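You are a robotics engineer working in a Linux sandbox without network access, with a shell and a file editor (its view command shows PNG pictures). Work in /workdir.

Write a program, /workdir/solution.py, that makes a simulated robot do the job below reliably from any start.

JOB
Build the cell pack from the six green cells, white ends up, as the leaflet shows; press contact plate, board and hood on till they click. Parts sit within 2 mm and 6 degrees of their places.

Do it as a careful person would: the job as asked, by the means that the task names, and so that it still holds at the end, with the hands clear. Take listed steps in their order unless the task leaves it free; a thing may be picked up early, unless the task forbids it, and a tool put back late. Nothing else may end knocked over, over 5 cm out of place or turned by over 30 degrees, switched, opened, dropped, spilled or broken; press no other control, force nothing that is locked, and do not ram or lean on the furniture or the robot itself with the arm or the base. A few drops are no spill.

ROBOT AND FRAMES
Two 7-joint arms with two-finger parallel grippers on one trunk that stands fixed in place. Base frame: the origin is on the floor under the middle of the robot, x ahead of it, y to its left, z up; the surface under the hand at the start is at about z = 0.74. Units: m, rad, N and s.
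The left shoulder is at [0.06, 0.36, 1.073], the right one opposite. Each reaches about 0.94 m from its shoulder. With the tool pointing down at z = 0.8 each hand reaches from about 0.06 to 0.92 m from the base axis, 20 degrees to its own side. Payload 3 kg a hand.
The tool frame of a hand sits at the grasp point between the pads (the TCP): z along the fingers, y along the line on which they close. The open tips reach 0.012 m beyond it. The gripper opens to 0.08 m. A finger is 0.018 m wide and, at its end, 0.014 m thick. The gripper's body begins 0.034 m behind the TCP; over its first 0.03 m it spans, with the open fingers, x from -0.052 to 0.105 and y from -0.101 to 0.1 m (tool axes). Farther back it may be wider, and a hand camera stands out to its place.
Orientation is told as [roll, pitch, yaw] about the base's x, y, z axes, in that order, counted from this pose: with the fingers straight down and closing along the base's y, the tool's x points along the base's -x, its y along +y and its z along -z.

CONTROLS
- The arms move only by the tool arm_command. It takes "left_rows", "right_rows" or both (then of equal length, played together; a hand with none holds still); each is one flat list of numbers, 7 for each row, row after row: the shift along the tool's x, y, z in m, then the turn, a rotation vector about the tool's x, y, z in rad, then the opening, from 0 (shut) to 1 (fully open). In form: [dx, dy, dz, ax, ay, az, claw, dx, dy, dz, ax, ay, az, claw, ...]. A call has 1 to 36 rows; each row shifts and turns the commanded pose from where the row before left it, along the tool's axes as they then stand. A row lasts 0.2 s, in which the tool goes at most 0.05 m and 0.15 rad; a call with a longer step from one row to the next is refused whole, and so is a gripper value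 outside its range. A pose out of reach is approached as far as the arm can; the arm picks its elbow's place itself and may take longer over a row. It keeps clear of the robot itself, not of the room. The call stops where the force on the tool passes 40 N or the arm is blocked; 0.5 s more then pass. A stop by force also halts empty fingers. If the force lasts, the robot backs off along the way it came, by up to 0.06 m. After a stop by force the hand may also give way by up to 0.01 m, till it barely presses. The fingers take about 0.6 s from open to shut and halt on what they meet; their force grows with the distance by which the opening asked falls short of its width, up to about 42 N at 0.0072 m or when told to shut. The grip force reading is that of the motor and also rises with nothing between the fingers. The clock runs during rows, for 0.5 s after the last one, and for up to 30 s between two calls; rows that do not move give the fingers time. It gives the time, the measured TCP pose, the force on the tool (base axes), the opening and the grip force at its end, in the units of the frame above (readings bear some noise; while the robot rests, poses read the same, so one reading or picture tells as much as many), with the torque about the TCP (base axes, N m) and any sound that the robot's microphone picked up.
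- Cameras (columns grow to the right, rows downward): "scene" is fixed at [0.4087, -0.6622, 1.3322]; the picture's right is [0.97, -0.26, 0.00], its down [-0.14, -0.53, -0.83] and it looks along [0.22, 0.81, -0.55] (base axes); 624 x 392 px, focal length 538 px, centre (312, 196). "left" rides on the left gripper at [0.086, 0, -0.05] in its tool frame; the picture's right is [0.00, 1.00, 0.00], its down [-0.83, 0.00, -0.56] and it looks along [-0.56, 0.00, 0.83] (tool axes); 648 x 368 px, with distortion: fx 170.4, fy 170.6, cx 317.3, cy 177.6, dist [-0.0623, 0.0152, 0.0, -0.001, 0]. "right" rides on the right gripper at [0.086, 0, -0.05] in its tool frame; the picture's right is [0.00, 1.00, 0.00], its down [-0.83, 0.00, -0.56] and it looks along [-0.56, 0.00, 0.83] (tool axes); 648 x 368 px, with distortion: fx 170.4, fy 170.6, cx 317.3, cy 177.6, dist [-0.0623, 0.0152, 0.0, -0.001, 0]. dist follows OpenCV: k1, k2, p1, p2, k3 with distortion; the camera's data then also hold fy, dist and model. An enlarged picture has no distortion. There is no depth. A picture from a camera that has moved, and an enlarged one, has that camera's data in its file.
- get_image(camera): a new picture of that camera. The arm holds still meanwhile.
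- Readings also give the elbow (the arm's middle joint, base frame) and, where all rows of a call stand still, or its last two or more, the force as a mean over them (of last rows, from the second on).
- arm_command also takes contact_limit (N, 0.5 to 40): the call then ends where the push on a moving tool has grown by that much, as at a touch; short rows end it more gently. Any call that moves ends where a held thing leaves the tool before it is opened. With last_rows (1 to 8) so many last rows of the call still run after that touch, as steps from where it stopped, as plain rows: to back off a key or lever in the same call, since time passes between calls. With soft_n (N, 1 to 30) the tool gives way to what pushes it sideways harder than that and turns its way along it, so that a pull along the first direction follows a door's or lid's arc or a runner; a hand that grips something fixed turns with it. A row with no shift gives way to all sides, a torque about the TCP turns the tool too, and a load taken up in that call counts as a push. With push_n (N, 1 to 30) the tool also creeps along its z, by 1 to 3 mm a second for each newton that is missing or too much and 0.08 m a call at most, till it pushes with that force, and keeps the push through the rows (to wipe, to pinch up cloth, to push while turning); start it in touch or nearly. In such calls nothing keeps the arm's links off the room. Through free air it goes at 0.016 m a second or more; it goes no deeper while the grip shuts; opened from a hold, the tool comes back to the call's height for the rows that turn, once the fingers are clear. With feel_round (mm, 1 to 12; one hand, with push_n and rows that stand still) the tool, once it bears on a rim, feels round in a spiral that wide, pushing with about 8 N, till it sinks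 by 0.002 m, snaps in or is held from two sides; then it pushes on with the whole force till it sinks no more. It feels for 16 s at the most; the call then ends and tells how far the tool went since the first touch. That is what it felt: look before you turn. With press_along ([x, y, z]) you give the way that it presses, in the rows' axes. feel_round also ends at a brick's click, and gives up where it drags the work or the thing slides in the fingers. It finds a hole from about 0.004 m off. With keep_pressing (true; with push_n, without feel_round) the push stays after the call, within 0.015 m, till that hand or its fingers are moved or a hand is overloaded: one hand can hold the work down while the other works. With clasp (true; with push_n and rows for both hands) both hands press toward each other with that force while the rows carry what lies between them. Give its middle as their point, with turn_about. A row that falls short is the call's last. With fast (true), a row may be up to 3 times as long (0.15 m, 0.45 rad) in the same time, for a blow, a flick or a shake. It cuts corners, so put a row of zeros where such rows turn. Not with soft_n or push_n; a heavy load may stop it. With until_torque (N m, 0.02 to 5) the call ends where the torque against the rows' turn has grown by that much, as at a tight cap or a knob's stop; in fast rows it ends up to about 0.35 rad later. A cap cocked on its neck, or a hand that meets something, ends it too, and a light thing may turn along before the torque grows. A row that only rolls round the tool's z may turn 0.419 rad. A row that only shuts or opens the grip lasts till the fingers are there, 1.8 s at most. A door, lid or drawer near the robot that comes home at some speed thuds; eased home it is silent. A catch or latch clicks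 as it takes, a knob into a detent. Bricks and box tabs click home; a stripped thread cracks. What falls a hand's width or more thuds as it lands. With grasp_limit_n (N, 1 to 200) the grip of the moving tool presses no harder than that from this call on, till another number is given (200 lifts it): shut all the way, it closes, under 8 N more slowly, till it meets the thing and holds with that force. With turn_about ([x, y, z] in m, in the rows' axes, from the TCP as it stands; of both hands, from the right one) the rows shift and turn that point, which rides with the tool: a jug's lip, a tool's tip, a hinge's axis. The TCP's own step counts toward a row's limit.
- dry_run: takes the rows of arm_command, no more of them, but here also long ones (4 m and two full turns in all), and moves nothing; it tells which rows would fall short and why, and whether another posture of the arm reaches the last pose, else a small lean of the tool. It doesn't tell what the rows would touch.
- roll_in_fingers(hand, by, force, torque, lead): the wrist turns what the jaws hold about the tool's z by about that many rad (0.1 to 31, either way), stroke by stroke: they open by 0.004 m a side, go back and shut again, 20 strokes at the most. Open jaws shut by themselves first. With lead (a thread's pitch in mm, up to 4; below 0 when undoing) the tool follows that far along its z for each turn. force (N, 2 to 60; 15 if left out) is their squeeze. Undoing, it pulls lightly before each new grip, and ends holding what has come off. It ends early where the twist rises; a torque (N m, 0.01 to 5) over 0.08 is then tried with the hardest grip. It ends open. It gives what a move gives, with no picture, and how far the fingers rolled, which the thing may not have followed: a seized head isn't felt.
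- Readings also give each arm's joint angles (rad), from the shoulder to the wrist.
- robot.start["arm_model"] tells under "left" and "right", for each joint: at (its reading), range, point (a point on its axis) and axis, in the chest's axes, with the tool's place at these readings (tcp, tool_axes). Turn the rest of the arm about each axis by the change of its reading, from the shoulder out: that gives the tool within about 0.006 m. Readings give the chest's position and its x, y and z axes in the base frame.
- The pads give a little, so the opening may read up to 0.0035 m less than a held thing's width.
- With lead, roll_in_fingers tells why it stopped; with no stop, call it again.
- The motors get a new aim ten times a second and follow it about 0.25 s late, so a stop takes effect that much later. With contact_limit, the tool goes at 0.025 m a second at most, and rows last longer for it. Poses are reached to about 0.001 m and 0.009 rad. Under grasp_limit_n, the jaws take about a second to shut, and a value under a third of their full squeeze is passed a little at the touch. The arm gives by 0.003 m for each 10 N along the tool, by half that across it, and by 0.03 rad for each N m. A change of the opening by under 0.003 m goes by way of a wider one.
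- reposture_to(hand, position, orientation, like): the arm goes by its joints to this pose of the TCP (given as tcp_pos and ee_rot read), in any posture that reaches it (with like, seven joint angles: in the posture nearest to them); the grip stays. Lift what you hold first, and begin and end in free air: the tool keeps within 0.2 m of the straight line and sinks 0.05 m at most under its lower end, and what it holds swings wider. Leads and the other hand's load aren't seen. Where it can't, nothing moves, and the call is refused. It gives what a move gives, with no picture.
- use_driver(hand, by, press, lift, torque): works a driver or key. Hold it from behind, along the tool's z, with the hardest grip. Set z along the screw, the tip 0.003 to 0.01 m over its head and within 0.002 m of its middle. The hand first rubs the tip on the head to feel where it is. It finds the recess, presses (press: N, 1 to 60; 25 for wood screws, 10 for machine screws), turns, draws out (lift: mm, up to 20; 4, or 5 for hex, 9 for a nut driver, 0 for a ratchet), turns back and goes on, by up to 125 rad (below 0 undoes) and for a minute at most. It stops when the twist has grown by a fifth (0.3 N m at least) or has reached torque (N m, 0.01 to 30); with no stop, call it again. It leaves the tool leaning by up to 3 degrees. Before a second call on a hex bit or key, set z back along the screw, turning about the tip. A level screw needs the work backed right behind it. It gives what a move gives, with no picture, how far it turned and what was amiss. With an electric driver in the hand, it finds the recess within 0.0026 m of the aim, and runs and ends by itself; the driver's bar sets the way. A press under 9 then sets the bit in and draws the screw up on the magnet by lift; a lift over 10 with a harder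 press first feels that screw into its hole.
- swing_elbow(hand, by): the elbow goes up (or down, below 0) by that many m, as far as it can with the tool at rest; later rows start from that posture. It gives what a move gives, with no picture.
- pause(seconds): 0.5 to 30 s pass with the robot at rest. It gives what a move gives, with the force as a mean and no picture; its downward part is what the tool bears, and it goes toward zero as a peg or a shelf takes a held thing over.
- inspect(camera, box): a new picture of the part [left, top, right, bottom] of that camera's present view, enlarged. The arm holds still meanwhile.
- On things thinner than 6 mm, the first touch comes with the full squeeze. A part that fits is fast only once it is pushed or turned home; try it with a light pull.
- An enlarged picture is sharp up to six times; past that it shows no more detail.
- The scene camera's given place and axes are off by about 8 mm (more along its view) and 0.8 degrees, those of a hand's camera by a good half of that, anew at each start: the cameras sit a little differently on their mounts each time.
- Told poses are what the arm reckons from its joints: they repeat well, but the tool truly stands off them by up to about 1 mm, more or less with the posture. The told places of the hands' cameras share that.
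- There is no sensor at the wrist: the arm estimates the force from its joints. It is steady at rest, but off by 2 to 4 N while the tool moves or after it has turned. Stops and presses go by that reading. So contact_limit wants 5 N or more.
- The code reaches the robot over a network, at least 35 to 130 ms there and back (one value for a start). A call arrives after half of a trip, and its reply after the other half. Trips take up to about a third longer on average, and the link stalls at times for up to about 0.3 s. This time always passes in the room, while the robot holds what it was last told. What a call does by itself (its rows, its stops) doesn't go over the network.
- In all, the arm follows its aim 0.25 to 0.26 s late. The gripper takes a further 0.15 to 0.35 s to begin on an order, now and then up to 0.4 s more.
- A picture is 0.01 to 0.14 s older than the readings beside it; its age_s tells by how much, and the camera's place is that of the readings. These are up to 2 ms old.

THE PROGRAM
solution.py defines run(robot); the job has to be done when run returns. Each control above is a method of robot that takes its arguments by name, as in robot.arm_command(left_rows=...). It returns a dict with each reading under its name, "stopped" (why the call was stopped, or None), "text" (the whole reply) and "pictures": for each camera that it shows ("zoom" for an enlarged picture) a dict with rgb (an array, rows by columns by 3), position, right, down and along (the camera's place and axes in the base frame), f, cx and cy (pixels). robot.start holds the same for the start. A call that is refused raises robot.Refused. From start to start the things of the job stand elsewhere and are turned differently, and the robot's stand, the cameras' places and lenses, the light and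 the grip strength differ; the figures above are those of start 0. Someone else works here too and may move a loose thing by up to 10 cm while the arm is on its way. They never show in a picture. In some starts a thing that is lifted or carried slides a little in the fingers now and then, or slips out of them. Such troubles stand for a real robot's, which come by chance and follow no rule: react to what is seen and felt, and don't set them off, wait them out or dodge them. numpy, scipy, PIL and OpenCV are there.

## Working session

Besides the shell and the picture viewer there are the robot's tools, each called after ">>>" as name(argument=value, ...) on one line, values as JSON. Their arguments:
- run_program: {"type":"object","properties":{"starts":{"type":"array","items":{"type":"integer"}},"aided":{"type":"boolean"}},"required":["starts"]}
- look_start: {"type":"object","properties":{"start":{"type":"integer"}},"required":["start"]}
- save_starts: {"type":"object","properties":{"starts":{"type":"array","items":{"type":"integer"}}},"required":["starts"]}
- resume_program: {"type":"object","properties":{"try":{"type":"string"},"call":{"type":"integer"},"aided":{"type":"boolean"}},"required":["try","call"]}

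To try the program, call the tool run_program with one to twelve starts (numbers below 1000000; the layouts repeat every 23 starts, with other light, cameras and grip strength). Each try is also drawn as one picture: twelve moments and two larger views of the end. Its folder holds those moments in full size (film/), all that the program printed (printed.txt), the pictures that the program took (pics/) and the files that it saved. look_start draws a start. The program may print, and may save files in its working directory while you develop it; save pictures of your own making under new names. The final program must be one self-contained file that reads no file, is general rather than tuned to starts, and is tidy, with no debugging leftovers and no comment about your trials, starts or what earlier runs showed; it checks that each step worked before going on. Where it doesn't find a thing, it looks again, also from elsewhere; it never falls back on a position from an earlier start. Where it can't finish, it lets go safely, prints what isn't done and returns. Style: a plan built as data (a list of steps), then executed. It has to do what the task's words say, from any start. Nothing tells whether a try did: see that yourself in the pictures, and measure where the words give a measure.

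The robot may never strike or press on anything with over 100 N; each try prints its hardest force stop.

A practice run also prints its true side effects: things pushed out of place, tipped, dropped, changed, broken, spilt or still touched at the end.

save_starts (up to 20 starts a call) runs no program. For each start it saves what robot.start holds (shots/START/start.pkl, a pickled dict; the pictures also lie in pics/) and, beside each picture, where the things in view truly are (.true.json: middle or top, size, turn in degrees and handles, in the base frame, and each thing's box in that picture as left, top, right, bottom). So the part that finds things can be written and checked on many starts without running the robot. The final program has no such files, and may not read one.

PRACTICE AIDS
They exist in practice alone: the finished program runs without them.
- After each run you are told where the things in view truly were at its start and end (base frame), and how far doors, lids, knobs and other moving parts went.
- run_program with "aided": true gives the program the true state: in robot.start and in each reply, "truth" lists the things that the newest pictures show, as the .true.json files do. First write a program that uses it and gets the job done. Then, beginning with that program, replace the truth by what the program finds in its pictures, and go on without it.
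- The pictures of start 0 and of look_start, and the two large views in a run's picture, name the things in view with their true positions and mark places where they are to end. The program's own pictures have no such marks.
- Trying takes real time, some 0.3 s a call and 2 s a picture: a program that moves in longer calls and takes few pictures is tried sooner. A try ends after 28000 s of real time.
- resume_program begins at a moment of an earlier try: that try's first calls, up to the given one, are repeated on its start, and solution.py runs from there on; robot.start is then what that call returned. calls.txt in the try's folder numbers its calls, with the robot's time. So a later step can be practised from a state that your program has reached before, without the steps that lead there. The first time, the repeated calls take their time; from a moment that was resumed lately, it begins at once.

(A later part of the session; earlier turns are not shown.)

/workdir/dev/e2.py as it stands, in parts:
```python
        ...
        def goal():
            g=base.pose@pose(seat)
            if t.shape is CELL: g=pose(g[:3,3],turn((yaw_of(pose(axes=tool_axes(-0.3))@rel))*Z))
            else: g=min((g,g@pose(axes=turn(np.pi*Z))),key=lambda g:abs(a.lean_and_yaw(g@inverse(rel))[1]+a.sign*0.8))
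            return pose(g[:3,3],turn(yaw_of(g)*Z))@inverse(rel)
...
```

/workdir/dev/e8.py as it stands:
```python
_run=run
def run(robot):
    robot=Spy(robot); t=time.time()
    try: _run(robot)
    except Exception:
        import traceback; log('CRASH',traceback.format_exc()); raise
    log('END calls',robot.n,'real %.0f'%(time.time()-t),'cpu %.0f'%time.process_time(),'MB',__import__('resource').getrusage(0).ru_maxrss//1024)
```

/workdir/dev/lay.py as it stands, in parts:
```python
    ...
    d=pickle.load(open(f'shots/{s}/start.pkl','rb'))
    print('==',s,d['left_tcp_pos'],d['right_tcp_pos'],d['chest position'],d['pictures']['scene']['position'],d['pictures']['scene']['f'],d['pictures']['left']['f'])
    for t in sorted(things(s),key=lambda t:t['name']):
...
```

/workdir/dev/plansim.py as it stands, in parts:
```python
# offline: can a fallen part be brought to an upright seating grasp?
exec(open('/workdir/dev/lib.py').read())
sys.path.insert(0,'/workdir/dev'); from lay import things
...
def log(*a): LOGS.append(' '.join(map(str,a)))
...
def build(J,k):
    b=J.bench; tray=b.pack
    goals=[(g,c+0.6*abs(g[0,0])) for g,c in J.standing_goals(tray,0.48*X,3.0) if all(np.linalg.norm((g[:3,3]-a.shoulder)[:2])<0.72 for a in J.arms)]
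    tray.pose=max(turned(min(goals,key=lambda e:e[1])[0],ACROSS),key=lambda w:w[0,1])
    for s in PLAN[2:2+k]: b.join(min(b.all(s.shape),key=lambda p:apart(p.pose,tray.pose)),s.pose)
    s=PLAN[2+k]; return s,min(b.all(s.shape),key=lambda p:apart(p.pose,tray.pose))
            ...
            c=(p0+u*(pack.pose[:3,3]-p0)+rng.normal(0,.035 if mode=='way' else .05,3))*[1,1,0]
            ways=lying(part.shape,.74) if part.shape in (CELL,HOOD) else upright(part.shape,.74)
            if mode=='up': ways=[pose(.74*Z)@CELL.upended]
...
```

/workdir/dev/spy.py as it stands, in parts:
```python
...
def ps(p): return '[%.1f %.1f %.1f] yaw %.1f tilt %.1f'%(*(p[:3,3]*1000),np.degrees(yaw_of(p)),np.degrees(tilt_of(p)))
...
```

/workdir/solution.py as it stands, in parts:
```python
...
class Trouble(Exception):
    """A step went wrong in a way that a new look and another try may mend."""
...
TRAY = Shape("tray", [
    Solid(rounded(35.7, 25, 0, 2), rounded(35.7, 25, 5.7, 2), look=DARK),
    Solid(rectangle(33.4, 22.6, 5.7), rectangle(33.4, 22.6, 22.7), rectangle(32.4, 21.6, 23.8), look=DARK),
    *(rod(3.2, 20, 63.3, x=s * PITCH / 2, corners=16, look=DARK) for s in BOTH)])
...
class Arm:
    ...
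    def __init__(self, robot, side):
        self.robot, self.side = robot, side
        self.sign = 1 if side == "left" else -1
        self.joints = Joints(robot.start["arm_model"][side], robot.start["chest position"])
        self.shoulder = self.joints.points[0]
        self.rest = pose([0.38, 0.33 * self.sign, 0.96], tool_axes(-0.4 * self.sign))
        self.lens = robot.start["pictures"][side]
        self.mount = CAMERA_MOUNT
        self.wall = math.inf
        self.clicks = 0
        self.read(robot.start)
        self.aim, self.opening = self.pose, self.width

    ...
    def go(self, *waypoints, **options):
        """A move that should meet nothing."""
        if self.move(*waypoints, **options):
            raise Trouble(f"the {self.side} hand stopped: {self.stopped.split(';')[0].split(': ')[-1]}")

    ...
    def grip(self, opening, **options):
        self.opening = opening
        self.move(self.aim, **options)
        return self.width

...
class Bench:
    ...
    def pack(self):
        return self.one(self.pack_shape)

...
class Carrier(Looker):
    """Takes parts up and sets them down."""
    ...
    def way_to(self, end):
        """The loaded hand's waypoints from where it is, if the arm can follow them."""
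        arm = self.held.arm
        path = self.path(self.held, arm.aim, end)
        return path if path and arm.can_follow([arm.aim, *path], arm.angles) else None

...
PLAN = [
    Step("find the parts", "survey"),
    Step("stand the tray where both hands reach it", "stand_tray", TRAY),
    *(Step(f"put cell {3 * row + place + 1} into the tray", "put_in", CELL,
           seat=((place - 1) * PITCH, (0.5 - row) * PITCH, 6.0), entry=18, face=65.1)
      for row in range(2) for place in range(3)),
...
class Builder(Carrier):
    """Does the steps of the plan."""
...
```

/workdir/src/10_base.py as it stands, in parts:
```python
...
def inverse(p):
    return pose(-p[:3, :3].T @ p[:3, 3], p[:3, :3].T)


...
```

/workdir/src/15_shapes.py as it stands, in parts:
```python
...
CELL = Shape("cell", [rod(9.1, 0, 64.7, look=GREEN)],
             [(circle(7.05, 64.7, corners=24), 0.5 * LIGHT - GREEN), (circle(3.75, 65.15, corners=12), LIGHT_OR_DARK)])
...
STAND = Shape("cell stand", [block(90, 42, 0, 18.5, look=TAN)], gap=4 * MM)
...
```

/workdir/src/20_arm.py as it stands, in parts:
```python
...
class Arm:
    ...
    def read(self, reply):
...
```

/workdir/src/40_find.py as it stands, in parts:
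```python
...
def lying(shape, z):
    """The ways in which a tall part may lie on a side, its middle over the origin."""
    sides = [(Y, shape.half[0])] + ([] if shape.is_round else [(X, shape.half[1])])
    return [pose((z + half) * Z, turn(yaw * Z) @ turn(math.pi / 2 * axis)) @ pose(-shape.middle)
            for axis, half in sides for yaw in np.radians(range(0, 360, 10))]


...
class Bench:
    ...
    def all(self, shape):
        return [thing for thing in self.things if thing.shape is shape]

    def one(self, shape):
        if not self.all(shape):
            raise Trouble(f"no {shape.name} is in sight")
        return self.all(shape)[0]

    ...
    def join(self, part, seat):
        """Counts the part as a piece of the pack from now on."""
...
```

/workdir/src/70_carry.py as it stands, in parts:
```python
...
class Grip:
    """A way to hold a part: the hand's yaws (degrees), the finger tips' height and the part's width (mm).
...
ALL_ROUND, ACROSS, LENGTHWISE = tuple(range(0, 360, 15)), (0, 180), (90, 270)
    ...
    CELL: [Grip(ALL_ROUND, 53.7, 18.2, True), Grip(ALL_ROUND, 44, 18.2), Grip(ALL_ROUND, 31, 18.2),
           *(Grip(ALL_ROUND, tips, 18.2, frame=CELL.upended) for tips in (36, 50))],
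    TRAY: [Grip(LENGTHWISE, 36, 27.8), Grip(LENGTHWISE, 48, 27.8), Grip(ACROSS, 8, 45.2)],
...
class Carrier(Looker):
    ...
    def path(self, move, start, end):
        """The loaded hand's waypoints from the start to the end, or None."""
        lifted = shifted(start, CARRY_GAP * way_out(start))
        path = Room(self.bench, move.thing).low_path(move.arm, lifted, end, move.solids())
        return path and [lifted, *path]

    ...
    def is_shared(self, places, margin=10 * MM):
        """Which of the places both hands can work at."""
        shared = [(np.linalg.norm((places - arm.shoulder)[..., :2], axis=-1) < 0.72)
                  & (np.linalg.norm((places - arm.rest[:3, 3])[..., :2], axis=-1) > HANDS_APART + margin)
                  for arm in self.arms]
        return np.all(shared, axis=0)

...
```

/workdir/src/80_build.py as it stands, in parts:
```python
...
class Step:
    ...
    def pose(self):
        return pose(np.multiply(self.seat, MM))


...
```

>>> run_program(starts=[33,34,40,41,43,45,46,48])

```text
start 33: the program ran to its end; ended at 510 s after 331 calls; force stops 0; side effects: none; picture: runs/020_start33/film.png
truly, at the start (base frame, m): cell tray middle [0.702, -0.143, 0.772], turned 78.0 degrees; green cell middle [0.72, 0.121, 0.773], turned -95.0 degrees; green cell middle [0.631, 0.332, 0.773], turned 146.0 degrees; green cell middle [0.678, 0.112, 0.773], turned -129.0 degrees; green cell middle [0.844, 0.376, 0.773], turned 26.0 degrees; green cell middle [0.639, 0.162, 0.773], turned -176.0 degrees; green cell middle [0.791, 0.427, 0.773], turned 116.0 degrees; contact plate middle [0.571, 0.137, 0.746], turned -71.0 degrees; usb board middle [0.671, 0.019, 0.746], turned 15.0 degrees; case hood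 middle [0.558, 0.037, 0.78], turned 93.0 degrees; dead cell middle [0.686, 0.372, 0.778], turned -90.0 degrees; dead cell middle [0.734, 0.276, 0.778], turned -90.0 degrees; cell stand middle [0.71, 0.3, 0.749], turned -90.0 degrees; board rest middle [0.76, -0.025, 0.747], turned -90.0 degrees; battery cover middle [0.7, -0.386, 0.755], turned -90.0 degrees
truly, at the end (base frame, m): cell tray middle [0.413, 0.032, 0.772], turned 89.0 degrees; green cell middle [0.423, 0.011, 0.779], turned -97.0 degrees; green cell middle [0.402, 0.054, 0.779], turned 146.0 degrees; green cell middle [0.423, 0.032, 0.779], turned -130.0 degrees; green cell middle [0.402, 0.011, 0.779], turned 33.0 degrees; green cell middle [0.424, 0.054, 0.779], turned -176.0 degrees; green cell middle [0.402, 0.032, 0.779], turned 123.0 degrees; contact plate middle [0.413, 0.032, 0.81], turned -91.0 degrees; usb board middle [0.413, 0.032, 0.82], turned 89.0 degrees; case hood middle [0.413, 0.032, 0.786], turned 89.0 degrees; dead cell middle [0.686, 0.372, 0.778], turned -90.0 degrees; battery cover middle [0.7, -0.386, 0.755], turned -90.0 degrees; cell stand middle [0.71, 0.3, 0.749], turned -90.0 degrees; dead cell middle [0.734, 0.276, 0.778], turned -90.0 degrees; circuit board middle [0.7, -0.47, 0.755], turned -90.0 degrees; wide parts rest middle [0.7, -0.47, 0.746], turned -90.0 degrees
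put cell 5 into the tray: the left hand stopped: the held thing left the tool
The cell pack is built.

start 34: the program ran to its end; ended at 651 s after 439 calls; force stops 0; side effects: none; picture: runs/020_start34/film.png
truly, at the start (base frame, m): cell tray middle [0.485, 0.147, 0.772], turned 41.0 degrees; green cell middle [0.666, 0.033, 0.773], turned -151.0 degrees; green cell middle [0.782, 0.11, 0.773], turned -169.0 degrees; green cell middle [0.555, 0.245, 0.773], turned -174.0 degrees; green cell middle [0.737, 0.017, 0.773], turned -18.0 degrees; green cell middle [0.783, 0.325, 0.773], turned 24.0 degrees; green cell middle [0.547, 0.047, 0.773], turned -56.0 degrees; contact plate middle [0.643, -0.048, 0.746], turned -107.0 degrees; usb board middle [0.781, -0.129, 0.754], turned -180.0 degrees; case hood middle [0.642, -0.231, 0.78], turned -167.0 degrees; dead cell middle [0.686, 0.322, 0.778], turned -90.0 degrees; dead cell middle [0.734, 0.226, 0.778], turned -90.0 degrees; board rest middle [0.751, -0.108, 0.746], turned -90.0 degrees; cell stand middle [0.71, 0.25, 0.749], turned -90.0 degrees; battery cover middle [0.7, -0.436, 0.755], turned -90.0 degrees
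truly, at the end (base frame, m): cell tray middle [0.43, -0.041, 0.772], turned 88.0 degrees; green cell middle [0.441, -0.041, 0.779], turned -153.0 degrees; green cell middle [0.42, -0.019, 0.779], turned -171.0 degrees; green cell middle [0.419, -0.062, 0.779], turned -135.0 degrees; green cell middle [0.44, -0.063, 0.779], turned -13.0 degrees; green cell middle [0.419, -0.041, 0.779], turned 23.0 degrees; green cell middle [0.442, -0.02, 0.779], turned -57.0 degrees; contact plate middle [0.43, -0.041, 0.81], turned -92.0 degrees; usb board middle [0.43, -0.041, 0.82], turned 87.0 degrees; case hood middle [0.43, -0.041, 0.786], turned -92.0 degrees; dead cell middle [0.686, 0.322, 0.778], turned -90.0 degrees; battery cover middle [0.7, -0.436, 0.755], turned -90.0 degrees; cell stand middle [0.71, 0.25, 0.749], turned -90.0 degrees; dead cell middle [0.734, 0.226, 0.778], turned -90.0 degrees; wide parts rest middle [0.7, -0.52, 0.746], turned -90.0 degrees; circuit board middle [0.7, -0.52, 0.755], turned -90.0 degrees
put cell 3 into the tray: the left hand stopped: the held thing left the tool
put cell 3 into the tray: the right hand stopped: the held thing left the tool
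press the contact plate on: the contact plate is not where it was
press the board on: the right hand stopped: the held thing left the tool
The cell pack is built.

start 40: the program ran to its end; ended at 461 s after 308 calls; force stops 0; side effects: none; picture: runs/020_start40/film.png
truly, at the start (base frame, m): cell tray middle [0.563, -0.147, 0.772], turned 50.0 degrees; green cell middle [0.77, 0.029, 0.773], turned -115.0 degrees; green cell middle [0.599, 0.078, 0.773], turned -105.0 degrees; green cell middle [0.632, 0.129, 0.773], turned -52.0 degrees; green cell middle [0.601, 0.267, 0.773], turned 4.0 degrees; green cell middle [0.704, 0.049, 0.773], turned -159.0 degrees; green cell middle [0.68, 0.245, 0.773], turned -69.0 degrees; contact plate middle [0.757, -0.257, 0.746], turned -139.0 degrees; usb board middle [0.696, -0.051, 0.746], turned -9.0 degrees; case hood middle [0.715, -0.162, 0.78], turned -100.0 degrees; dead cell middle [0.736, 0.322, 0.778], turned -90.0 degrees; cell stand middle [0.76, 0.25, 0.749], turned -90.0 degrees; dead cell middle [0.784, 0.226, 0.778], turned -90.0 degrees; board rest middle [0.81, -0.075, 0.747], turned -90.0 degrees; battery cover middle [0.75, -0.436, 0.755], turned -90.0 degrees
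truly, at the end (base frame, m): cell tray middle [0.48, 0.001, 0.772], turned 90.0 degrees; green cell middle [0.491, 0.022, 0.779], turned -105.0 degrees; green cell middle [0.491, 0.001, 0.779], turned -53.0 degrees; green cell middle [0.47, 0.023, 0.779], turned 3.0 degrees; green cell middle [0.491, -0.02, 0.779], turned -159.0 degrees; green cell middle [0.47, -0.02, 0.779], turned -69.0 degrees; contact plate middle [0.48, 0.001, 0.81], turned 90.0 degrees; usb board middle [0.48, 0.001, 0.82], turned 90.0 degrees; case hood middle [0.48, 0.001, 0.786], turned -90.0 degrees; dead cell middle [0.736, 0.322, 0.778], turned -90.0 degrees; battery cover middle [0.75, -0.436, 0.755], turned -90.0 degrees; cell stand middle [0.76, 0.25, 0.749], turned -90.0 degrees
The cell pack is built.

start 41: the program ran to its end; ended at 614 s after 387 calls; force stops 0; side effects: none; picture: runs/020_start41/film.png
truly, at the start (base frame, m): cell tray middle [0.677, -0.177, 0.772], turned -38.0 degrees; green cell middle [0.902, 0.318, 0.773], turned 105.0 degrees; green cell middle [0.862, 0.383, 0.773], turned -93.0 degrees; green cell middle [0.629, -0.104, 0.773], turned 26.0 degrees; green cell middle [0.597, 0.327, 0.773], turned 82.0 degrees; green cell middle [0.72, 0.131, 0.773], turned -120.0 degrees; green cell middle [0.616, 0.102, 0.773], turned 135.0 degrees; contact plate middle [0.82, -0.216, 0.746], turned -104.0 degrees; usb board middle [0.695, -0.066, 0.746], turned 82.0 degrees; case hood middle [0.751, 0.024, 0.78], turned -40.0 degrees; dead cell middle [0.736, 0.322, 0.778], turned -90.0 degrees; cell stand middle [0.76, 0.25, 0.749], turned -90.0 degrees; dead cell middle [0.784, 0.226, 0.778], turned -90.0 degrees
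truly, at the end (base frame, m): cell tray middle [0.483, 0.005, 0.772], turned -91.0 degrees; green cell middle [0.472, -0.016, 0.779], turned 101.0 degrees; green cell middle [0.472, 0.005, 0.779], turned -92.0 degrees; green cell middle [0.494, 0.005, 0.779], turned 25.0 degrees; green cell middle [0.473, 0.027, 0.779], turned 81.0 degrees; green cell middle [0.494, -0.016, 0.779], turned -122.0 degrees; green cell middle [0.494, 0.026, 0.779], turned 134.0 degrees; contact plate middle [0.483, 0.005, 0.81], turned -91.0 degrees; usb board middle [0.483, 0.005, 0.82], turned 90.0 degrees; case hood middle [0.483, 0.005, 0.786], turned 89.0 degrees; dead cell middle [0.736, 0.322, 0.778], turned -90.0 degrees; battery cover middle [0.75, -0.436, 0.755], turned -90.0 degrees; cell stand middle [0.76, 0.25, 0.749], turned -90.0 degrees
put cell 5 into the tray: the cell is not where it was
put cell 5 into the tray: the left hand stopped: the held thing left the tool
The cell pack is built.

start 43: the program ran to its end; ended at 444 s after 300 calls; force stops 0; side effects: none; picture: runs/020_start43/film.png
truly, at the start (base frame, m): cell tray middle [0.515, 0.221, 0.772], turned -94.0 degrees; green cell middle [0.813, 0.275, 0.773], turned 178.0 degrees; green cell middle [0.682, 0.103, 0.773], turned 117.0 degrees; green cell middle [0.567, 0.145, 0.773], turned 174.0 degrees; green cell middle [0.519, 0.312, 0.773], turned 165.0 degrees; green cell middle [0.712, 0.05, 0.773], turned -132.0 degrees; green cell middle [0.704, 0.377, 0.773], turned 90.0 degrees; contact plate middle [0.602, -0.075, 0.746], turned 97.0 degrees; usb board middle [0.683, -0.025, 0.746], turned -15.0 degrees; case hood middle [0.704, -0.292, 0.78], turned 74.0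 degrees; board rest middle [0.76, -0.075, 0.747], turned -90.0 degrees; dead cell middle [0.686, 0.322, 0.778], turned -90.0 degrees; dead cell middle [0.734, 0.226, 0.778], turned -90.0 degrees; cell stand middle [0.71, 0.25, 0.749], turned -90.0 degrees; leaflet middle [0.919, 0.035, 0.873], turned -91.0 degrees
truly, at the end (base frame, m): cell tray middle [0.486, 0.0, 0.772], turned -90.0 degrees; green cell middle [0.475, 0.0, 0.779], turned 178.0 degrees; green cell middle [0.497, 0.0, 0.779], turned 117.0 degrees; green cell middle [0.497, 0.021, 0.779], turned 173.0 degrees; green cell middle [0.475, 0.021, 0.779], turned 165.0 degrees; green cell middle [0.496, -0.021, 0.779], turned -133.0 degrees; green cell middle [0.475, -0.021, 0.779], turned 89.0 degrees; contact plate middle [0.486, 0.0, 0.81], turned 89.0 degrees; usb board middle [0.486, 0.0, 0.82], turned -90.0 degrees; case hood middle [0.486, 0.0, 0.786], turned 89.0 degrees; dead cell middle [0.686, 0.322, 0.778], turned -90.0 degrees; battery cover middle [0.7, -0.436, 0.755], turned -90.0 degrees; cell stand middle [0.71, 0.25, 0.749], turned -90.0 degrees; dead cell middle [0.734, 0.226, 0.778], turned -90.0 degrees; wide parts rest middle [0.7, -0.52, 0.746], turned -90.0 degrees; circuit board middle [0.7, -0.52, 0.755], turned -90.0 degrees
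The cell pack is built.

start 45: the program ran to its end; ended at 442 s after 299 calls; force stops 0; side effects: none; picture: runs/020_start45/film.png
truly, at the start (base frame, m): cell tray middle [0.556, 0.332, 0.772], turned -86.0 degrees; green cell middle [0.522, 0.059, 0.773], turned 34.0 degrees; green cell middle [0.692, 0.029, 0.773], turned 31.0 degrees; green cell middle [0.632, 0.127, 0.773], turned 4.0 degrees; green cell middle [0.652, 0.467, 0.773], turned -143.0 degrees; green cell middle [0.611, 0.396, 0.773], turned -100.0 degrees; green cell middle [0.631, 0.243, 0.773], turned 113.0 degrees; contact plate middle [0.556, -0.033, 0.746], turned -48.0 degrees; usb board middle [0.747, -0.161, 0.746], turned -84.0 degrees; case hood middle [0.66, -0.091, 0.78], turned 70.0 degrees; dead cell middle [0.686, 0.372, 0.778], turned -90.0 degrees; board rest middle [0.76, -0.025, 0.747], turned -90.0 degrees; dead cell middle [0.734, 0.276, 0.778], turned -90.0 degrees; cell stand middle [0.71, 0.3, 0.749], turned -90.0 degrees; battery cover middle [0.7, -0.386, 0.755], turned -90.0 degrees; leaflet middle [0.929, 0.11, 0.873], turned -90.0 degrees
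truly, at the end (base frame, m): cell tray middle [0.386, 0.014, 0.772], turned -91.0 degrees; green cell middle [0.397, 0.035, 0.779], turned 33.0 degrees; green cell middle [0.396, -0.008, 0.779], turned 31.0 degrees; green cell middle [0.396, 0.013, 0.779], turned 2.0 degrees; green cell middle [0.374, -0.008, 0.779], turned -99.0 degrees; green cell middle [0.375, 0.014, 0.779], turned -103.0 degrees; green cell middle [0.375, 0.035, 0.779], turned 112.0 degrees; contact plate middle [0.386, 0.014, 0.81], turned -91.0 degrees; usb board middle [0.386, 0.014, 0.82], turned -91.0 degrees; case hood middle [0.386, 0.014, 0.786], turned 89.0 degrees; dead cell middle [0.686, 0.372, 0.778], turned -90.0 degrees; battery cover middle [0.7, -0.386, 0.755], turned -90.0 degrees; cell stand middle [0.71, 0.3, 0.749], turned -90.0 degrees; dead cell middle [0.734, 0.276, 0.778], turned -90.0 degrees; circuit board middle [0.7, -0.47, 0.755], turned -90.0 degrees; wide parts rest middle [0.7, -0.47, 0.746], turned -90.0 degrees
The cell pack is built.

start 46: the program ran to its end; ended at 609 s after 401 calls; force stops 0; side effects: none; picture: runs/020_start46/film.png
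truly, at the start (base frame, m): cell tray middle [0.729, -0.052, 0.772], turned 71.0 degrees; green cell middle [0.83, 0.3, 0.773], turned -18.0 degrees; green cell middle [0.552, 0.183, 0.773], turned 67.0 degrees; green cell middle [0.62, 0.086, 0.773], turned -50.0 degrees; green cell middle [0.725, 0.12, 0.773], turned -73.0 degrees; green cell middle [0.608, 0.15, 0.773], turned 51.0 degrees; green cell middle [0.77, 0.076, 0.773], turned 178.0 degrees; contact plate middle [0.537, 0.034, 0.746], turned 96.0 degrees; usb board middle [0.746, -0.171, 0.746], turned -13.0 degrees; case hood middle [0.597, -0.202, 0.78], turned -130.0 degrees; battery cover middle [0.75, -0.436, 0.755], turned -90.0 degrees; dead cell middle [0.736, 0.322, 0.778], turned -90.0 degrees; wide parts rest middle [0.75, -0.52, 0.746], turned -90.0 degrees; circuit board middle [0.75, -0.52, 0.755], turned -90.0 degrees; board rest middle [0.81, -0.075, 0.747], turned -90.0 degrees; dead cell middle [0.784, 0.226, 0.778], turned -90.0 degrees
truly, at the end (base frame, m): cell tray middle [0.439, -0.037, 0.772], turned 89.0 degrees; green cell middle [0.428, -0.037, 0.779], turned -15.0 degrees; green cell middle [0.45, -0.037, 0.779], turned 66.0 degrees; green cell middle [0.45, -0.016, 0.779], turned -52.0 degrees; green cell middle [0.449, -0.059, 0.779], turned -74.0 degrees; green cell middle [0.428, -0.058, 0.779], turned 53.0 degrees; green cell middle [0.429, -0.016, 0.779], turned 170.0 degrees; contact plate middle [0.439, -0.037, 0.81], turned 89.0 degrees; usb board middle [0.439, -0.037, 0.82], turned -91.0 degrees; case hood middle [0.439, -0.037, 0.786], turned -91.0 degrees; dead cell middle [0.736, 0.322, 0.778], turned -90.0 degrees; battery cover middle [0.75, -0.436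, 0.755], turned -90.0 degrees; cell stand middle [0.76, 0.25, 0.749], turned -90.0 degrees
put cell 3 into the tray: the left hand stopped: the held thing left the tool
put cell 4 into the tray: the left hand stopped: the held thing left the tool
put cell 5 into the tray: the left hand stopped: the held thing left the tool
The cell pack is built.

start 48: the program ran to its end; ended at 613 s after 455 calls; force stops 0; side effects: none; picture: runs/020_start48/film.png
truly, at the start (base frame, m): cell tray middle [0.543, 0.217, 0.772], turned 23.0 degrees; green cell middle [0.581, 0.133, 0.773], turned -2.0 degrees; green cell middle [0.707, 0.112, 0.773], turned -100.0 degrees; green cell middle [0.779, 0.109, 0.773], turned -153.0 degrees; green cell middle [0.786, 0.341, 0.773], turned 156.0 degrees; green cell middle [0.623, 0.405, 0.773], turned -116.0 degrees; green cell middle [0.617, 0.07, 0.773], turned 139.0 degrees; contact plate middle [0.691, -0.18, 0.746], turned 77.0 degrees; usb board middle [0.607, -0.12, 0.746], turned -156.0 degrees; case hood middle [0.759, 0.031, 0.78], turned -170.0 degrees; dead cell middle [0.686, 0.322, 0.778], turned -90.0 degrees; cell stand middle [0.71, 0.25, 0.749], turned -90.0 degrees; dead cell middle [0.734, 0.226, 0.778], turned -90.0 degrees; key mat middle [0.7, -0.6, 0.755], turned -90.0 degrees; circuit board middle [0.7, -0.52, 0.755], turned -90.0 degrees; wide parts rest middle [0.7, -0.52, 0.746], turned -90.0 degrees
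truly, at the end (base frame, m): cell tray middle [0.489, 0.004, 0.772], turned 88.0 degrees; green cell middle [0.5, 0.004, 0.779], turned -4.0 degrees; green cell middle [0.499, -0.018, 0.779], turned -103.0 degrees; green cell middle [0.479, 0.026, 0.779], turned -153.0 degrees; green cell middle [0.79, 0.233, 0.749], turned -180.0 degrees; green cell middle [0.479, 0.004, 0.779], turned -36.0 degrees; green cell middle [0.501, 0.025, 0.779], turned 142.0 degrees; contact plate middle [0.691, -0.18, 0.746], turned 77.0 degrees; usb board middle [0.607, -0.12, 0.746], turned -156.0 degrees; case hood middle [0.759, 0.031, 0.78], turned -170.0 degrees; dead cell middle [0.686, 0.322, 0.778], turned -90.0 degrees; battery cover middle [0.7, -0.436, 0.755], turned -90.0 degrees; cell stand middle [0.71, 0.25, 0.749], turned -90.0 degrees; dead cell middle [0.734, 0.226, 0.778], turned -90.0 degrees; wide parts rest middle [0.7, -0.52, 0.746], turned -90.0 degrees; circuit board middle [0.7, -0.52, 0.755], turned -90.0 degrees
stand the tray where both hands reach it: the tray is not where it was
put cell 5 into the tray: the left hand stopped: the held thing left the tool
put cell 5 into the tray: the left hand stopped: the held thing left the tool
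put cell 5 into the tray: the left hand stopped: the held thing left the tool
put cell 6 into the tray: no hand can get at the cell
put cell 6 into the tray: no hand can get at the cell
put cell 6 into the tray: no hand can get at the cell
put cell 6 into the tray: no hand can get at the cell
put cell 6 into the tray: no hand can get at the cell
put cell 6 into the tray: no hand can get at the cell
put cell 6 into the tray: no hand can get at the cell
Not done: put cell 6 into the tray
Not done: press the contact plate on
Not done: press the board on
Not done: press the hood on
```

```bash
cd /workdir && awk '/STEP put cell 5 into the tray 0/{f=1} f' runs/020_start48/log.txt | grep -v 'look f\|^size\|^groove' | grep -v '^  #.*w 0.0[78]' | cut -c1-210 | head -50; ls runs/020_start48/film
```

```text
STEP put cell 5 into the tray 0
plan cell left 53.7 18.2 from [623.2 405.9 805.7] yaw 0.0 tilt 0.0 to [478.6 4.4 888.4] yaw -2.2 tilt 0.0 cost 0.00 gap 15.4
  #190 259.5 l n13 [623.3 406.4 852.9] [0.003, 0.0, 0.002] E [ 256  372 1334] F [-0.7, 1.0, 0.2] w 0.0306 0.0  
sight cell [623.0 404.8 740.0] yaw 0.0 tilt 0.0 d [-0.22 -1.13] 0.00 0.93
  #193 260.9 l n3 [623.  404.9 822.7] [0.003, 0.0, 0.002] E [ 272  372 1321] F [0.3, 0.0, 1.7] w 0.0306 0.1  
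  #194 262.3 l n2 [622.9 405.1 806.6] [0.003, -0.002, 0.002] E [ 282  373 1313] F [-0.3, 1.4, 0.2] w 0.0306 0.1 {'contact_limit': 8} 
  #195 263.3 l n1 [622.9 405.  806.6] [0.003, -0.002, 0.002] E [ 281  373 1313] F [-0.4, 1.3, -0.3] w 0.017 42.3  
  #196 266.0 l n31 [602.6 346.8 819.5] [0.005, -0.002, 0.0] E [ 263  353 1328] F [1.7, -1.2, -0.6] w 0.0 33.3  stopped in row 7 (left hand): the held thing left the tool
TROUBLE the left hand stopped: the held thing left the tool
STEP put cell 5 into the tray 1
  #197 266.8 l n1 [602.7 348.1 819.2] [0.005, -0.002, 0.002] E [ 264  353 1328] F [1.2, 0.0, -0.5] w 0.0 33.0  
  #198 268.1 l n4 [602.2 348.1 959.8] [0.003, -0.002, 0.002] E [ 181  356 1376] F [0.5, 0.6, -0.6] w 0.0 33.5  
found cell [622.7 403.3 740.0] yaw 0.0 tilt 0.0 0.89
plan cell left 53.7 18.2 from [622.7 403.3 805.7] yaw 0.0 tilt 0.0 to [478.6 4.4 888.4] yaw -2.2 tilt 0.0 cost 0.20 gap 18.0
  #217 292.5 l n13 [622.7 405.7 851.8] [0.002, -0.002, 0.004] E [ 256  378 1334] F [0.5, -1.0, -1.0] w 0.0315 0.1  
sight cell [622.5 402.6 740.0] yaw 0.0 tilt 0.0 d [-0.23 -0.74] 0.00 0.96
  #220 293.9 l n3 [622.8 404.1 821.4] [0.002, -0.002, 0.004] E [ 273  379 1320] F [0.9, -1.2, -0.4] w 0.0315 0.0  
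  #221 295.0 l n3 [622.5 403.9 821.5] [0.002, -0.002, 0.004] E [ 272  379 1320] F [0.4, -0.4, -0.2] w 0.0315 0.2  
  #222 296.2 l n3 [623.  402.3 821.3] [0.002, -0.002, 0.002] E [ 273  378 1320] F [-0.4, 0.1, -0.7] w 0.0315 0.0  
  #223 297.6 l n2 [623.  402.2 805.4] [0.002, -0.002, 0.002] E [ 282  379 1312] F [3.2, -1.1, -0.6] w 0.0315 0.1 {'contact_limit': 8} 
  #224 298.7 l n1 [623.  402.2 805.6] [0.002, -0.002, 0.004] E [ 282  379 1312] F [2.7, -0.9, -0.2] w 0.017 43.4  
  #225 303.9 l n31 [519.7 116.2 816.3] [0.005, -0.002, -0.017] E [ 237  280 1335] F [0.9, -0.7, -0.5] w 0.0 33.4  stopped in row 20 (left hand): the held thing left the tool
TROUBLE the left hand stopped: the held thing left the tool
STEP put cell 5 into the tray 2
  #226 304.7 l n1 [520.2 118.2 816.6] [0.007, -0.004, -0.012] E [ 237  280 1336] F [1.2, 0.0, 0.5] w 0.0 33.1  
  #227 306.1 l n4 [519.7 118.5 960.3] [0.005, -0.003, -0.012] E [ 152  314 1383] F [-0.4, -0.5, -1.2] w 0.0 33.2  
found cell [549.0 202.8 749.1] yaw -89.8 tilt 90.0 0.85
plan cell left 53.7 18.2 from [786.2 342.8 805.7] yaw 0.0 tilt 0.0 to [478.6 4.3 888.2] yaw -2.1 tilt 0.0 cost 0.20 gap 30.0
  #246 339.2 l n13 [786.2 346.1 851.7] [0.0, 0.002, 0.005] E [ 345  345 1231] F [2.2, -0.7, -0.7] w 0.0313 0.1  
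sight cell [785.6 341.2 740.0] yaw 0.0 tilt 0.0 d [-0.51 -1.59] 0.00 0.96
  #249 340.6 l n3 [785.4 344.7 821.5] [0.0, 0.002, 0.005] E [ 353  344 1217] F [0.6, 0.5, -0.8] w 0.0313 0.2  
  #250 341.7 l n3 [785.4 342.1 821.9] [0.0, 0.002, 0.005] E [ 353  343 1217] F [0.5, 0.2, 1.2] w 0.0313 0.0  
  #251 342.9 l n3 [785.1 341.2 822. ] [0.0, 0.002, 0.005] E [ 353  343 1217] F [1.1, -2.1, -1.5] w 0.0313 0.1  
  #252 344.2 l n2 [785.4 341.6 805.8] [0.0, 0.002, 0.005] E [ 357  343 1208] F [-1.2, 2.3, 0.6] w 0.0313 0.1 {'contact_limit': 8} 
  #253 345.4 l n1 [785.5 341.6 805.9] [0.0, 0.002, 0.005] E [ 357  343 1208] F [-1.2, 2.3, 0.6] w 0.017 43.3  
  #254 349.9 l n36 [774.3 210.7 837.7] [-0.002, 0.002, 0.003] E [ 344  294 1220] F [0.0, 1.8, 1.6] w 0.0 31.6  stopped in row 14 (left hand): the held thing left the tool
TROUBLE the left hand stopped: the held thing left the tool
STEP put cell 5 into the tray 3
  #255 350.6 l n1 [775.1 212.4 837.3] [0.0, 0.002, 0.005] E [ 344  295 1220] F [0.6, 1.8, 1.4] w 0.0 31.1  
  #256 351.8 l n3 [775.  212.2 959.8] [0.0, 0.0, 0.005] E [ 316  301 1267] F [0.0, 1.3, -1.5] w 0.0 31.3  
found cell [787.2 202.3 753.4] yaw 85.1 tilt 95.5 0.89
examine cell [549.0 202.8 749.1] yaw -89.8 tilt 90.0 -> [549.3 203.0 749.1] yaw -89.9 tilt 90.0 0.97
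plan cell left 31 18.2 from [580.7 139.3 756.5] yaw 0.0 tilt 40.0 to [600.1 79.3 785.6] yaw 0.0 tilt 50.0 cost 1.35 gap 12.9
plan cell left 44 18.2 from [549.3 150.0 753.5] yaw -89.9 tilt 0.0 to [588.1 139.3 753.5] yaw 0.0 tilt 0.0 cost 0.28 gap 30.0
  #275 391.6 l n9 [550.9 151.1 804.2] [0.0, 0.002, -1.565] E [ 259  296 1324] F [-3.4, 4.1, 1.9] w 0.0315 0.1  
sight cell [548.6 203.1 749.1] yaw -89.7 tilt 90.0 d [-0.61  0.1 ] 0.21 0.97
  #278 393.0 l n3 [550.  151.5 774.8] [0.0, 0.002, -1.565] E [ 276  290 1308] F [-3.0, 4.7, 2.8] w 0.0315 0.1  
  #279 394.1 l n3 [549.3 150.4 774.5] [0.0, 0.002, -1.565] E [ 276  290 1307] F [-2.1, 3.9, 1.9] w 0.0315 0.1  
  #280 395.9 l n2 [548.9 150.  752.6] [0.0, 0.002, -1.565] E [ 288  285 1294] F [-1.0, -0.3, 0.1] w 0.0315 0.1 {'contact_limit': 8} 
  #281 397.2 l n1 [548.9 150.1 752.5] [0.0, 0.002, -1.565] E [ 288  285 1294] F [-0.5, -1.3, 0.1] w 0.0168 42.7  
00_0s.png
01_36s.png
02_60s.png
03_96s.png
04_119s.png
05_150s.png
06_188s.png
07_244s.png
08_305s.png
09_402s.png
10_498s.png
11_613s.png
```

View /workdir/runs/020_start48/film.png

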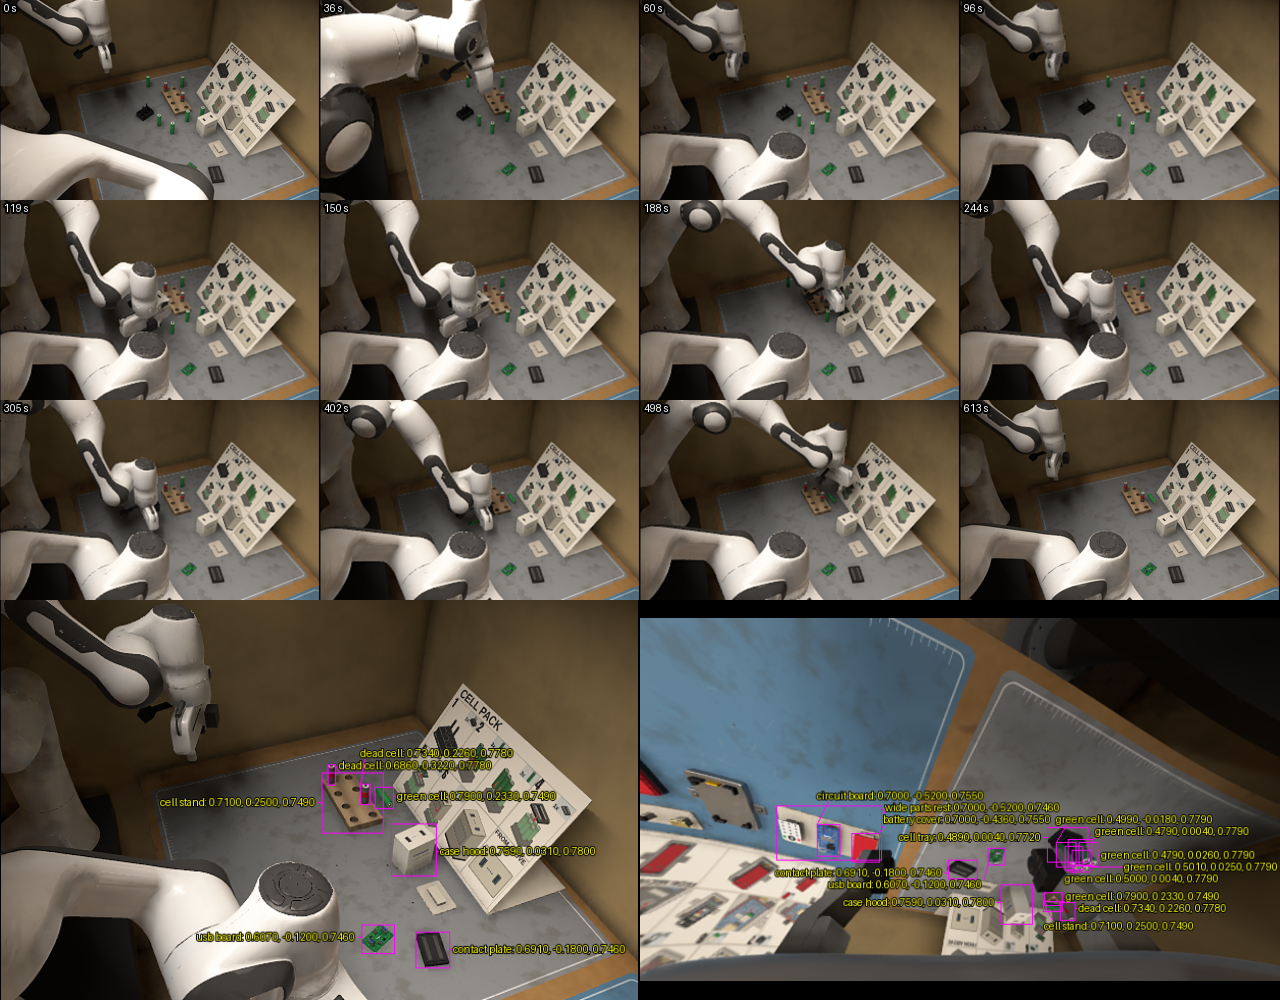

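```bash
cd /workdir && cat > /tmp/e.py <<'E'
import sys; sys.path.insert(0,'/workdir/dev'); from ed import *
sub('70','''for tips in (36, 50))],''','''for tips in (36, 50)),
           Grip(LENGTHWISE, 1.5, 65.1, frame=inverse(lying(CELL, 0)[0]))],''')
s=open('/workdir/dev/plansim.py').read()
s=s.replace("""            ways=lying""","""            if mode=='behind': c=(J.bench.one(STAND).pose[:3,3]+rng.uniform(-1,1,3)*[.13,.2,0])*[1,1,0]
            ways=lying""")
s=s.replace("if all(np.linalg.norm((g[:3,3]-a.shoulder)[:2])<0.72 for a in J.arms)]","if J.is_shared(g[:3,3],.045)]")
open('/workdir/dev/plansim.py','w').write(s)
E
python /tmp/e.py; cat > dev/slips.py <<'E'
import glob,re,collections,sys
C=collections.Counter();S=collections.Counter();T=collections.Counter()
for f in sorted(glob.glob('/workdir/runs/*/log.txt')):
    if int(f.split('/')[-2][:3])<16: continue
    cur=None
    for l in open(f):
        m=re.match(r'plan ([a-z ]+) (left|right) (\S+) ',l)
        if m: cur=(m[1],m[3] if m[1]=='cell' else '')
        if l.startswith('held ') and cur: C[cur]+=1
        if l.startswith('TROUBLE'):
            T[re.sub('left |right ','',l.strip()[8:70])]+=1
            if 'left the tool' in l: S[cur]+=1
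for k in C: print(k,C[k],S[k])
for k,v in T.most_common(): print(v,k)
E
python dev/slips.py; (timeout 550 python dev/plansim.py behind 92 > /tmp/a.txt & timeout 550 python dev/plansim.py way 92 > /tmp/b.txt; wait); cat /tmp/a.txt /tmp/b.txt
```

```text
('tray', '') 28 2
('cell', '53.7') 215 30
('cell', '44') 11 0
('contact plate', '') 26 2
('board', '') 34 2
('hood', '') 64 0
('cell', '31') 1 0
27 the hand stopped: the held thing the tool
14 no hand can get at the cell
7 the board can't be taken up upright
6 the cell can't be taken up upright
5 no hand can get at the board
4 a cell nearby seems to have moved
3 the hand stopped: the force on the tool passed its limit
2 the hand did not get where it should (stopped in row 11 (
2 the board is not where it was
2 the hand did not get where it should (stopped in row 12 (
2 the contact plate is not where it was
2 there is no free way for the hood
1 the hand did not get where it should (stopped in row 7 (l
1 the hand did not get where it should (stopped in row 14 (
1 the hand did not get where it should (stopped in row 8 (
1 the hand did not get where it should (stopped in row 26 (
1 the hand did not get where it should (stopped in row 19 
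1 a board nearby seems to have moved
1 a contact plate nearby seems to have moved
1 the board doesn't sit in the fingers as it should
1 the hood doesn't sit in the fingers as it should
1 the hand stopped: the arm fell short
1 the hood has slipped
1 the cell is not where it was
1 the tray is not where it was
10 0 -1 0 [733.8 181.3 749.1] yaw 20.0 tilt 90.0 gap 9 cell stand
0 4 -1 0 [833.6 151.0 749.1] yaw 60.0 tilt 90.0 gap 16 leaflet
3 5 -1 0 [842.1 318.0 749.1] yaw 70.0 tilt 90.0 gap 27 leaflet
behind {-1: 3, 1: 17, 2: 66, 3: 6} 2.9 s each
13 5 -1 0 [658.8 412.7 749.1] yaw -90.0 tilt 90.0 gap 0 cell stand
way {-1: 1, 1: 47, 2: 44} 1.9 s each
```

```bash
cd /workdir && python - <<'E'
import glob,re
out=[]
for f in sorted(glob.glob('/workdir/runs/*/log.txt')):
    if int(f.split('/')[-2][:3])<16: continue
    cur=None;L=open(f).read().split('\n')
    for i,l in enumerate(L):
        m=re.match(r'plan ([a-z ]+) (left|right) (\S+) .*?from \[(.*?)\]',l)
        if m: cur=m[1]; z0=float(m[4].split()[2])
        m=re.match(r'  #\d+ \S+ . n(\d+) \[(.*?)\].*row (\d+).*left the tool',l)
        if m:
            fo=next((x for x in L[i:i+60] if x.startswith('found '+cur)),'none')
            t=re.search(r'tilt (\S+)',fo)
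            out.append('%s h%.0f %s'%(cur[:4],float(m[2].split()[2])-z0,t[1] if t else '?'))
print('; '.join(out))
E
```

```text
cell h12 0.0; cell h10 0.0; cell h14 0.0; cell h12 102.7; cell h12 0.0; tray h11 0.0; cell h84 90.0; cell h50 0.0; boar h74 0.0; cell h14 0.0; cell h63 0.0; cell h11 98.3; tray h13 0.0; cell h11 0.0; cell h91 0.0; cell h12 0.0; cell h14 0.0; cell h32 0.0; cont h13 0.0; cell h91 0.0; cell h20 90.0; cell h12 0.0; cell h57 0.0; cont h12 0.0; cell h14 0.0; cell h14 0.0; cell h34 0.0; cell h11 90.0; boar h25 1.1; cell h13 0.0; cell h13 90.0; cell h12 0.0; cell h12 0.0; cell h14 0.0; cell h11 90.0; cell h32 95.5
```

```bash
cd /workdir && cat > dev/e9.py <<'E'
# development only: lets chosen parts fall near the pack, to exercise the recovery code
_carry=Carrier.carry; _do=Builder.do
def do(self,step):
    if not hasattr(self,'rng'):
        self.rng=np.random.default_rng(int(abs(self.robot.start['left_tcp_pos'][0]*1e4)+abs(self.robot.start['pictures']['left']['f']*100)))
        self.drops=CHOOSE(self.rng)
    self.drop=self.drops.get(PLAN.index(step)); return _do(self,step)
def carry(self,end):
    if self.drop is None or (self.held.goal[2,3]<0.79 and self.held.thing.shape is not TRAY): return _carry(self,end)
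    arm=self.held.arm; path=self.way_to(end); back,self.drop=self.drop,None
    k=max([1]+[i for i,p in enumerate(path) if np.linalg.norm((p-end)[:2,3])>=back])
    arm.go(*path[:k+1],step=0.022,swing=0.125)
    log('INJECT',self.held.thing.shape.name,'back %.0f'%(back*1000),ps(inverse(self.bench.pack.pose)@arm.pose@self.held.in_hand))
    arm.grip(min(0.08,arm.width+0.008))
    raise Trouble('test drop')
Builder.do=do; Carrier.carry=carry
E
cat > dev/e9a.py <<'E'
def CHOOSE(r): return {8:r.uniform(0,.03),9:r.uniform(0,.03),10:r.uniform(0,.03)} if r.random()<0.3 else {int(r.integers(2,5)):r.uniform(0,.04),int(r.integers(5,8)):r.uniform(0,.04)}
E
cat src/[0-9]*.py dev/spy.py dev/e9.py dev/e9a.py dev/e8.py > solution.py; cat > dev/brief.sh <<'E'
#!/bin/bash
# brief.sh NNN : injected drops and what followed
for f in /workdir/runs/$1_start*/log.txt; do echo "== $f"; awk '/^STEP stand/{f=1} f' $f | grep '^INJECT\|^TROUBLE\|^found\|^on pack\|^gone\|^CRASH\|^END' | grep -v 'test drop' | cut -c1-130 | uniq -c | head -${2:-14}; done
E
```

```text
(no output)
```

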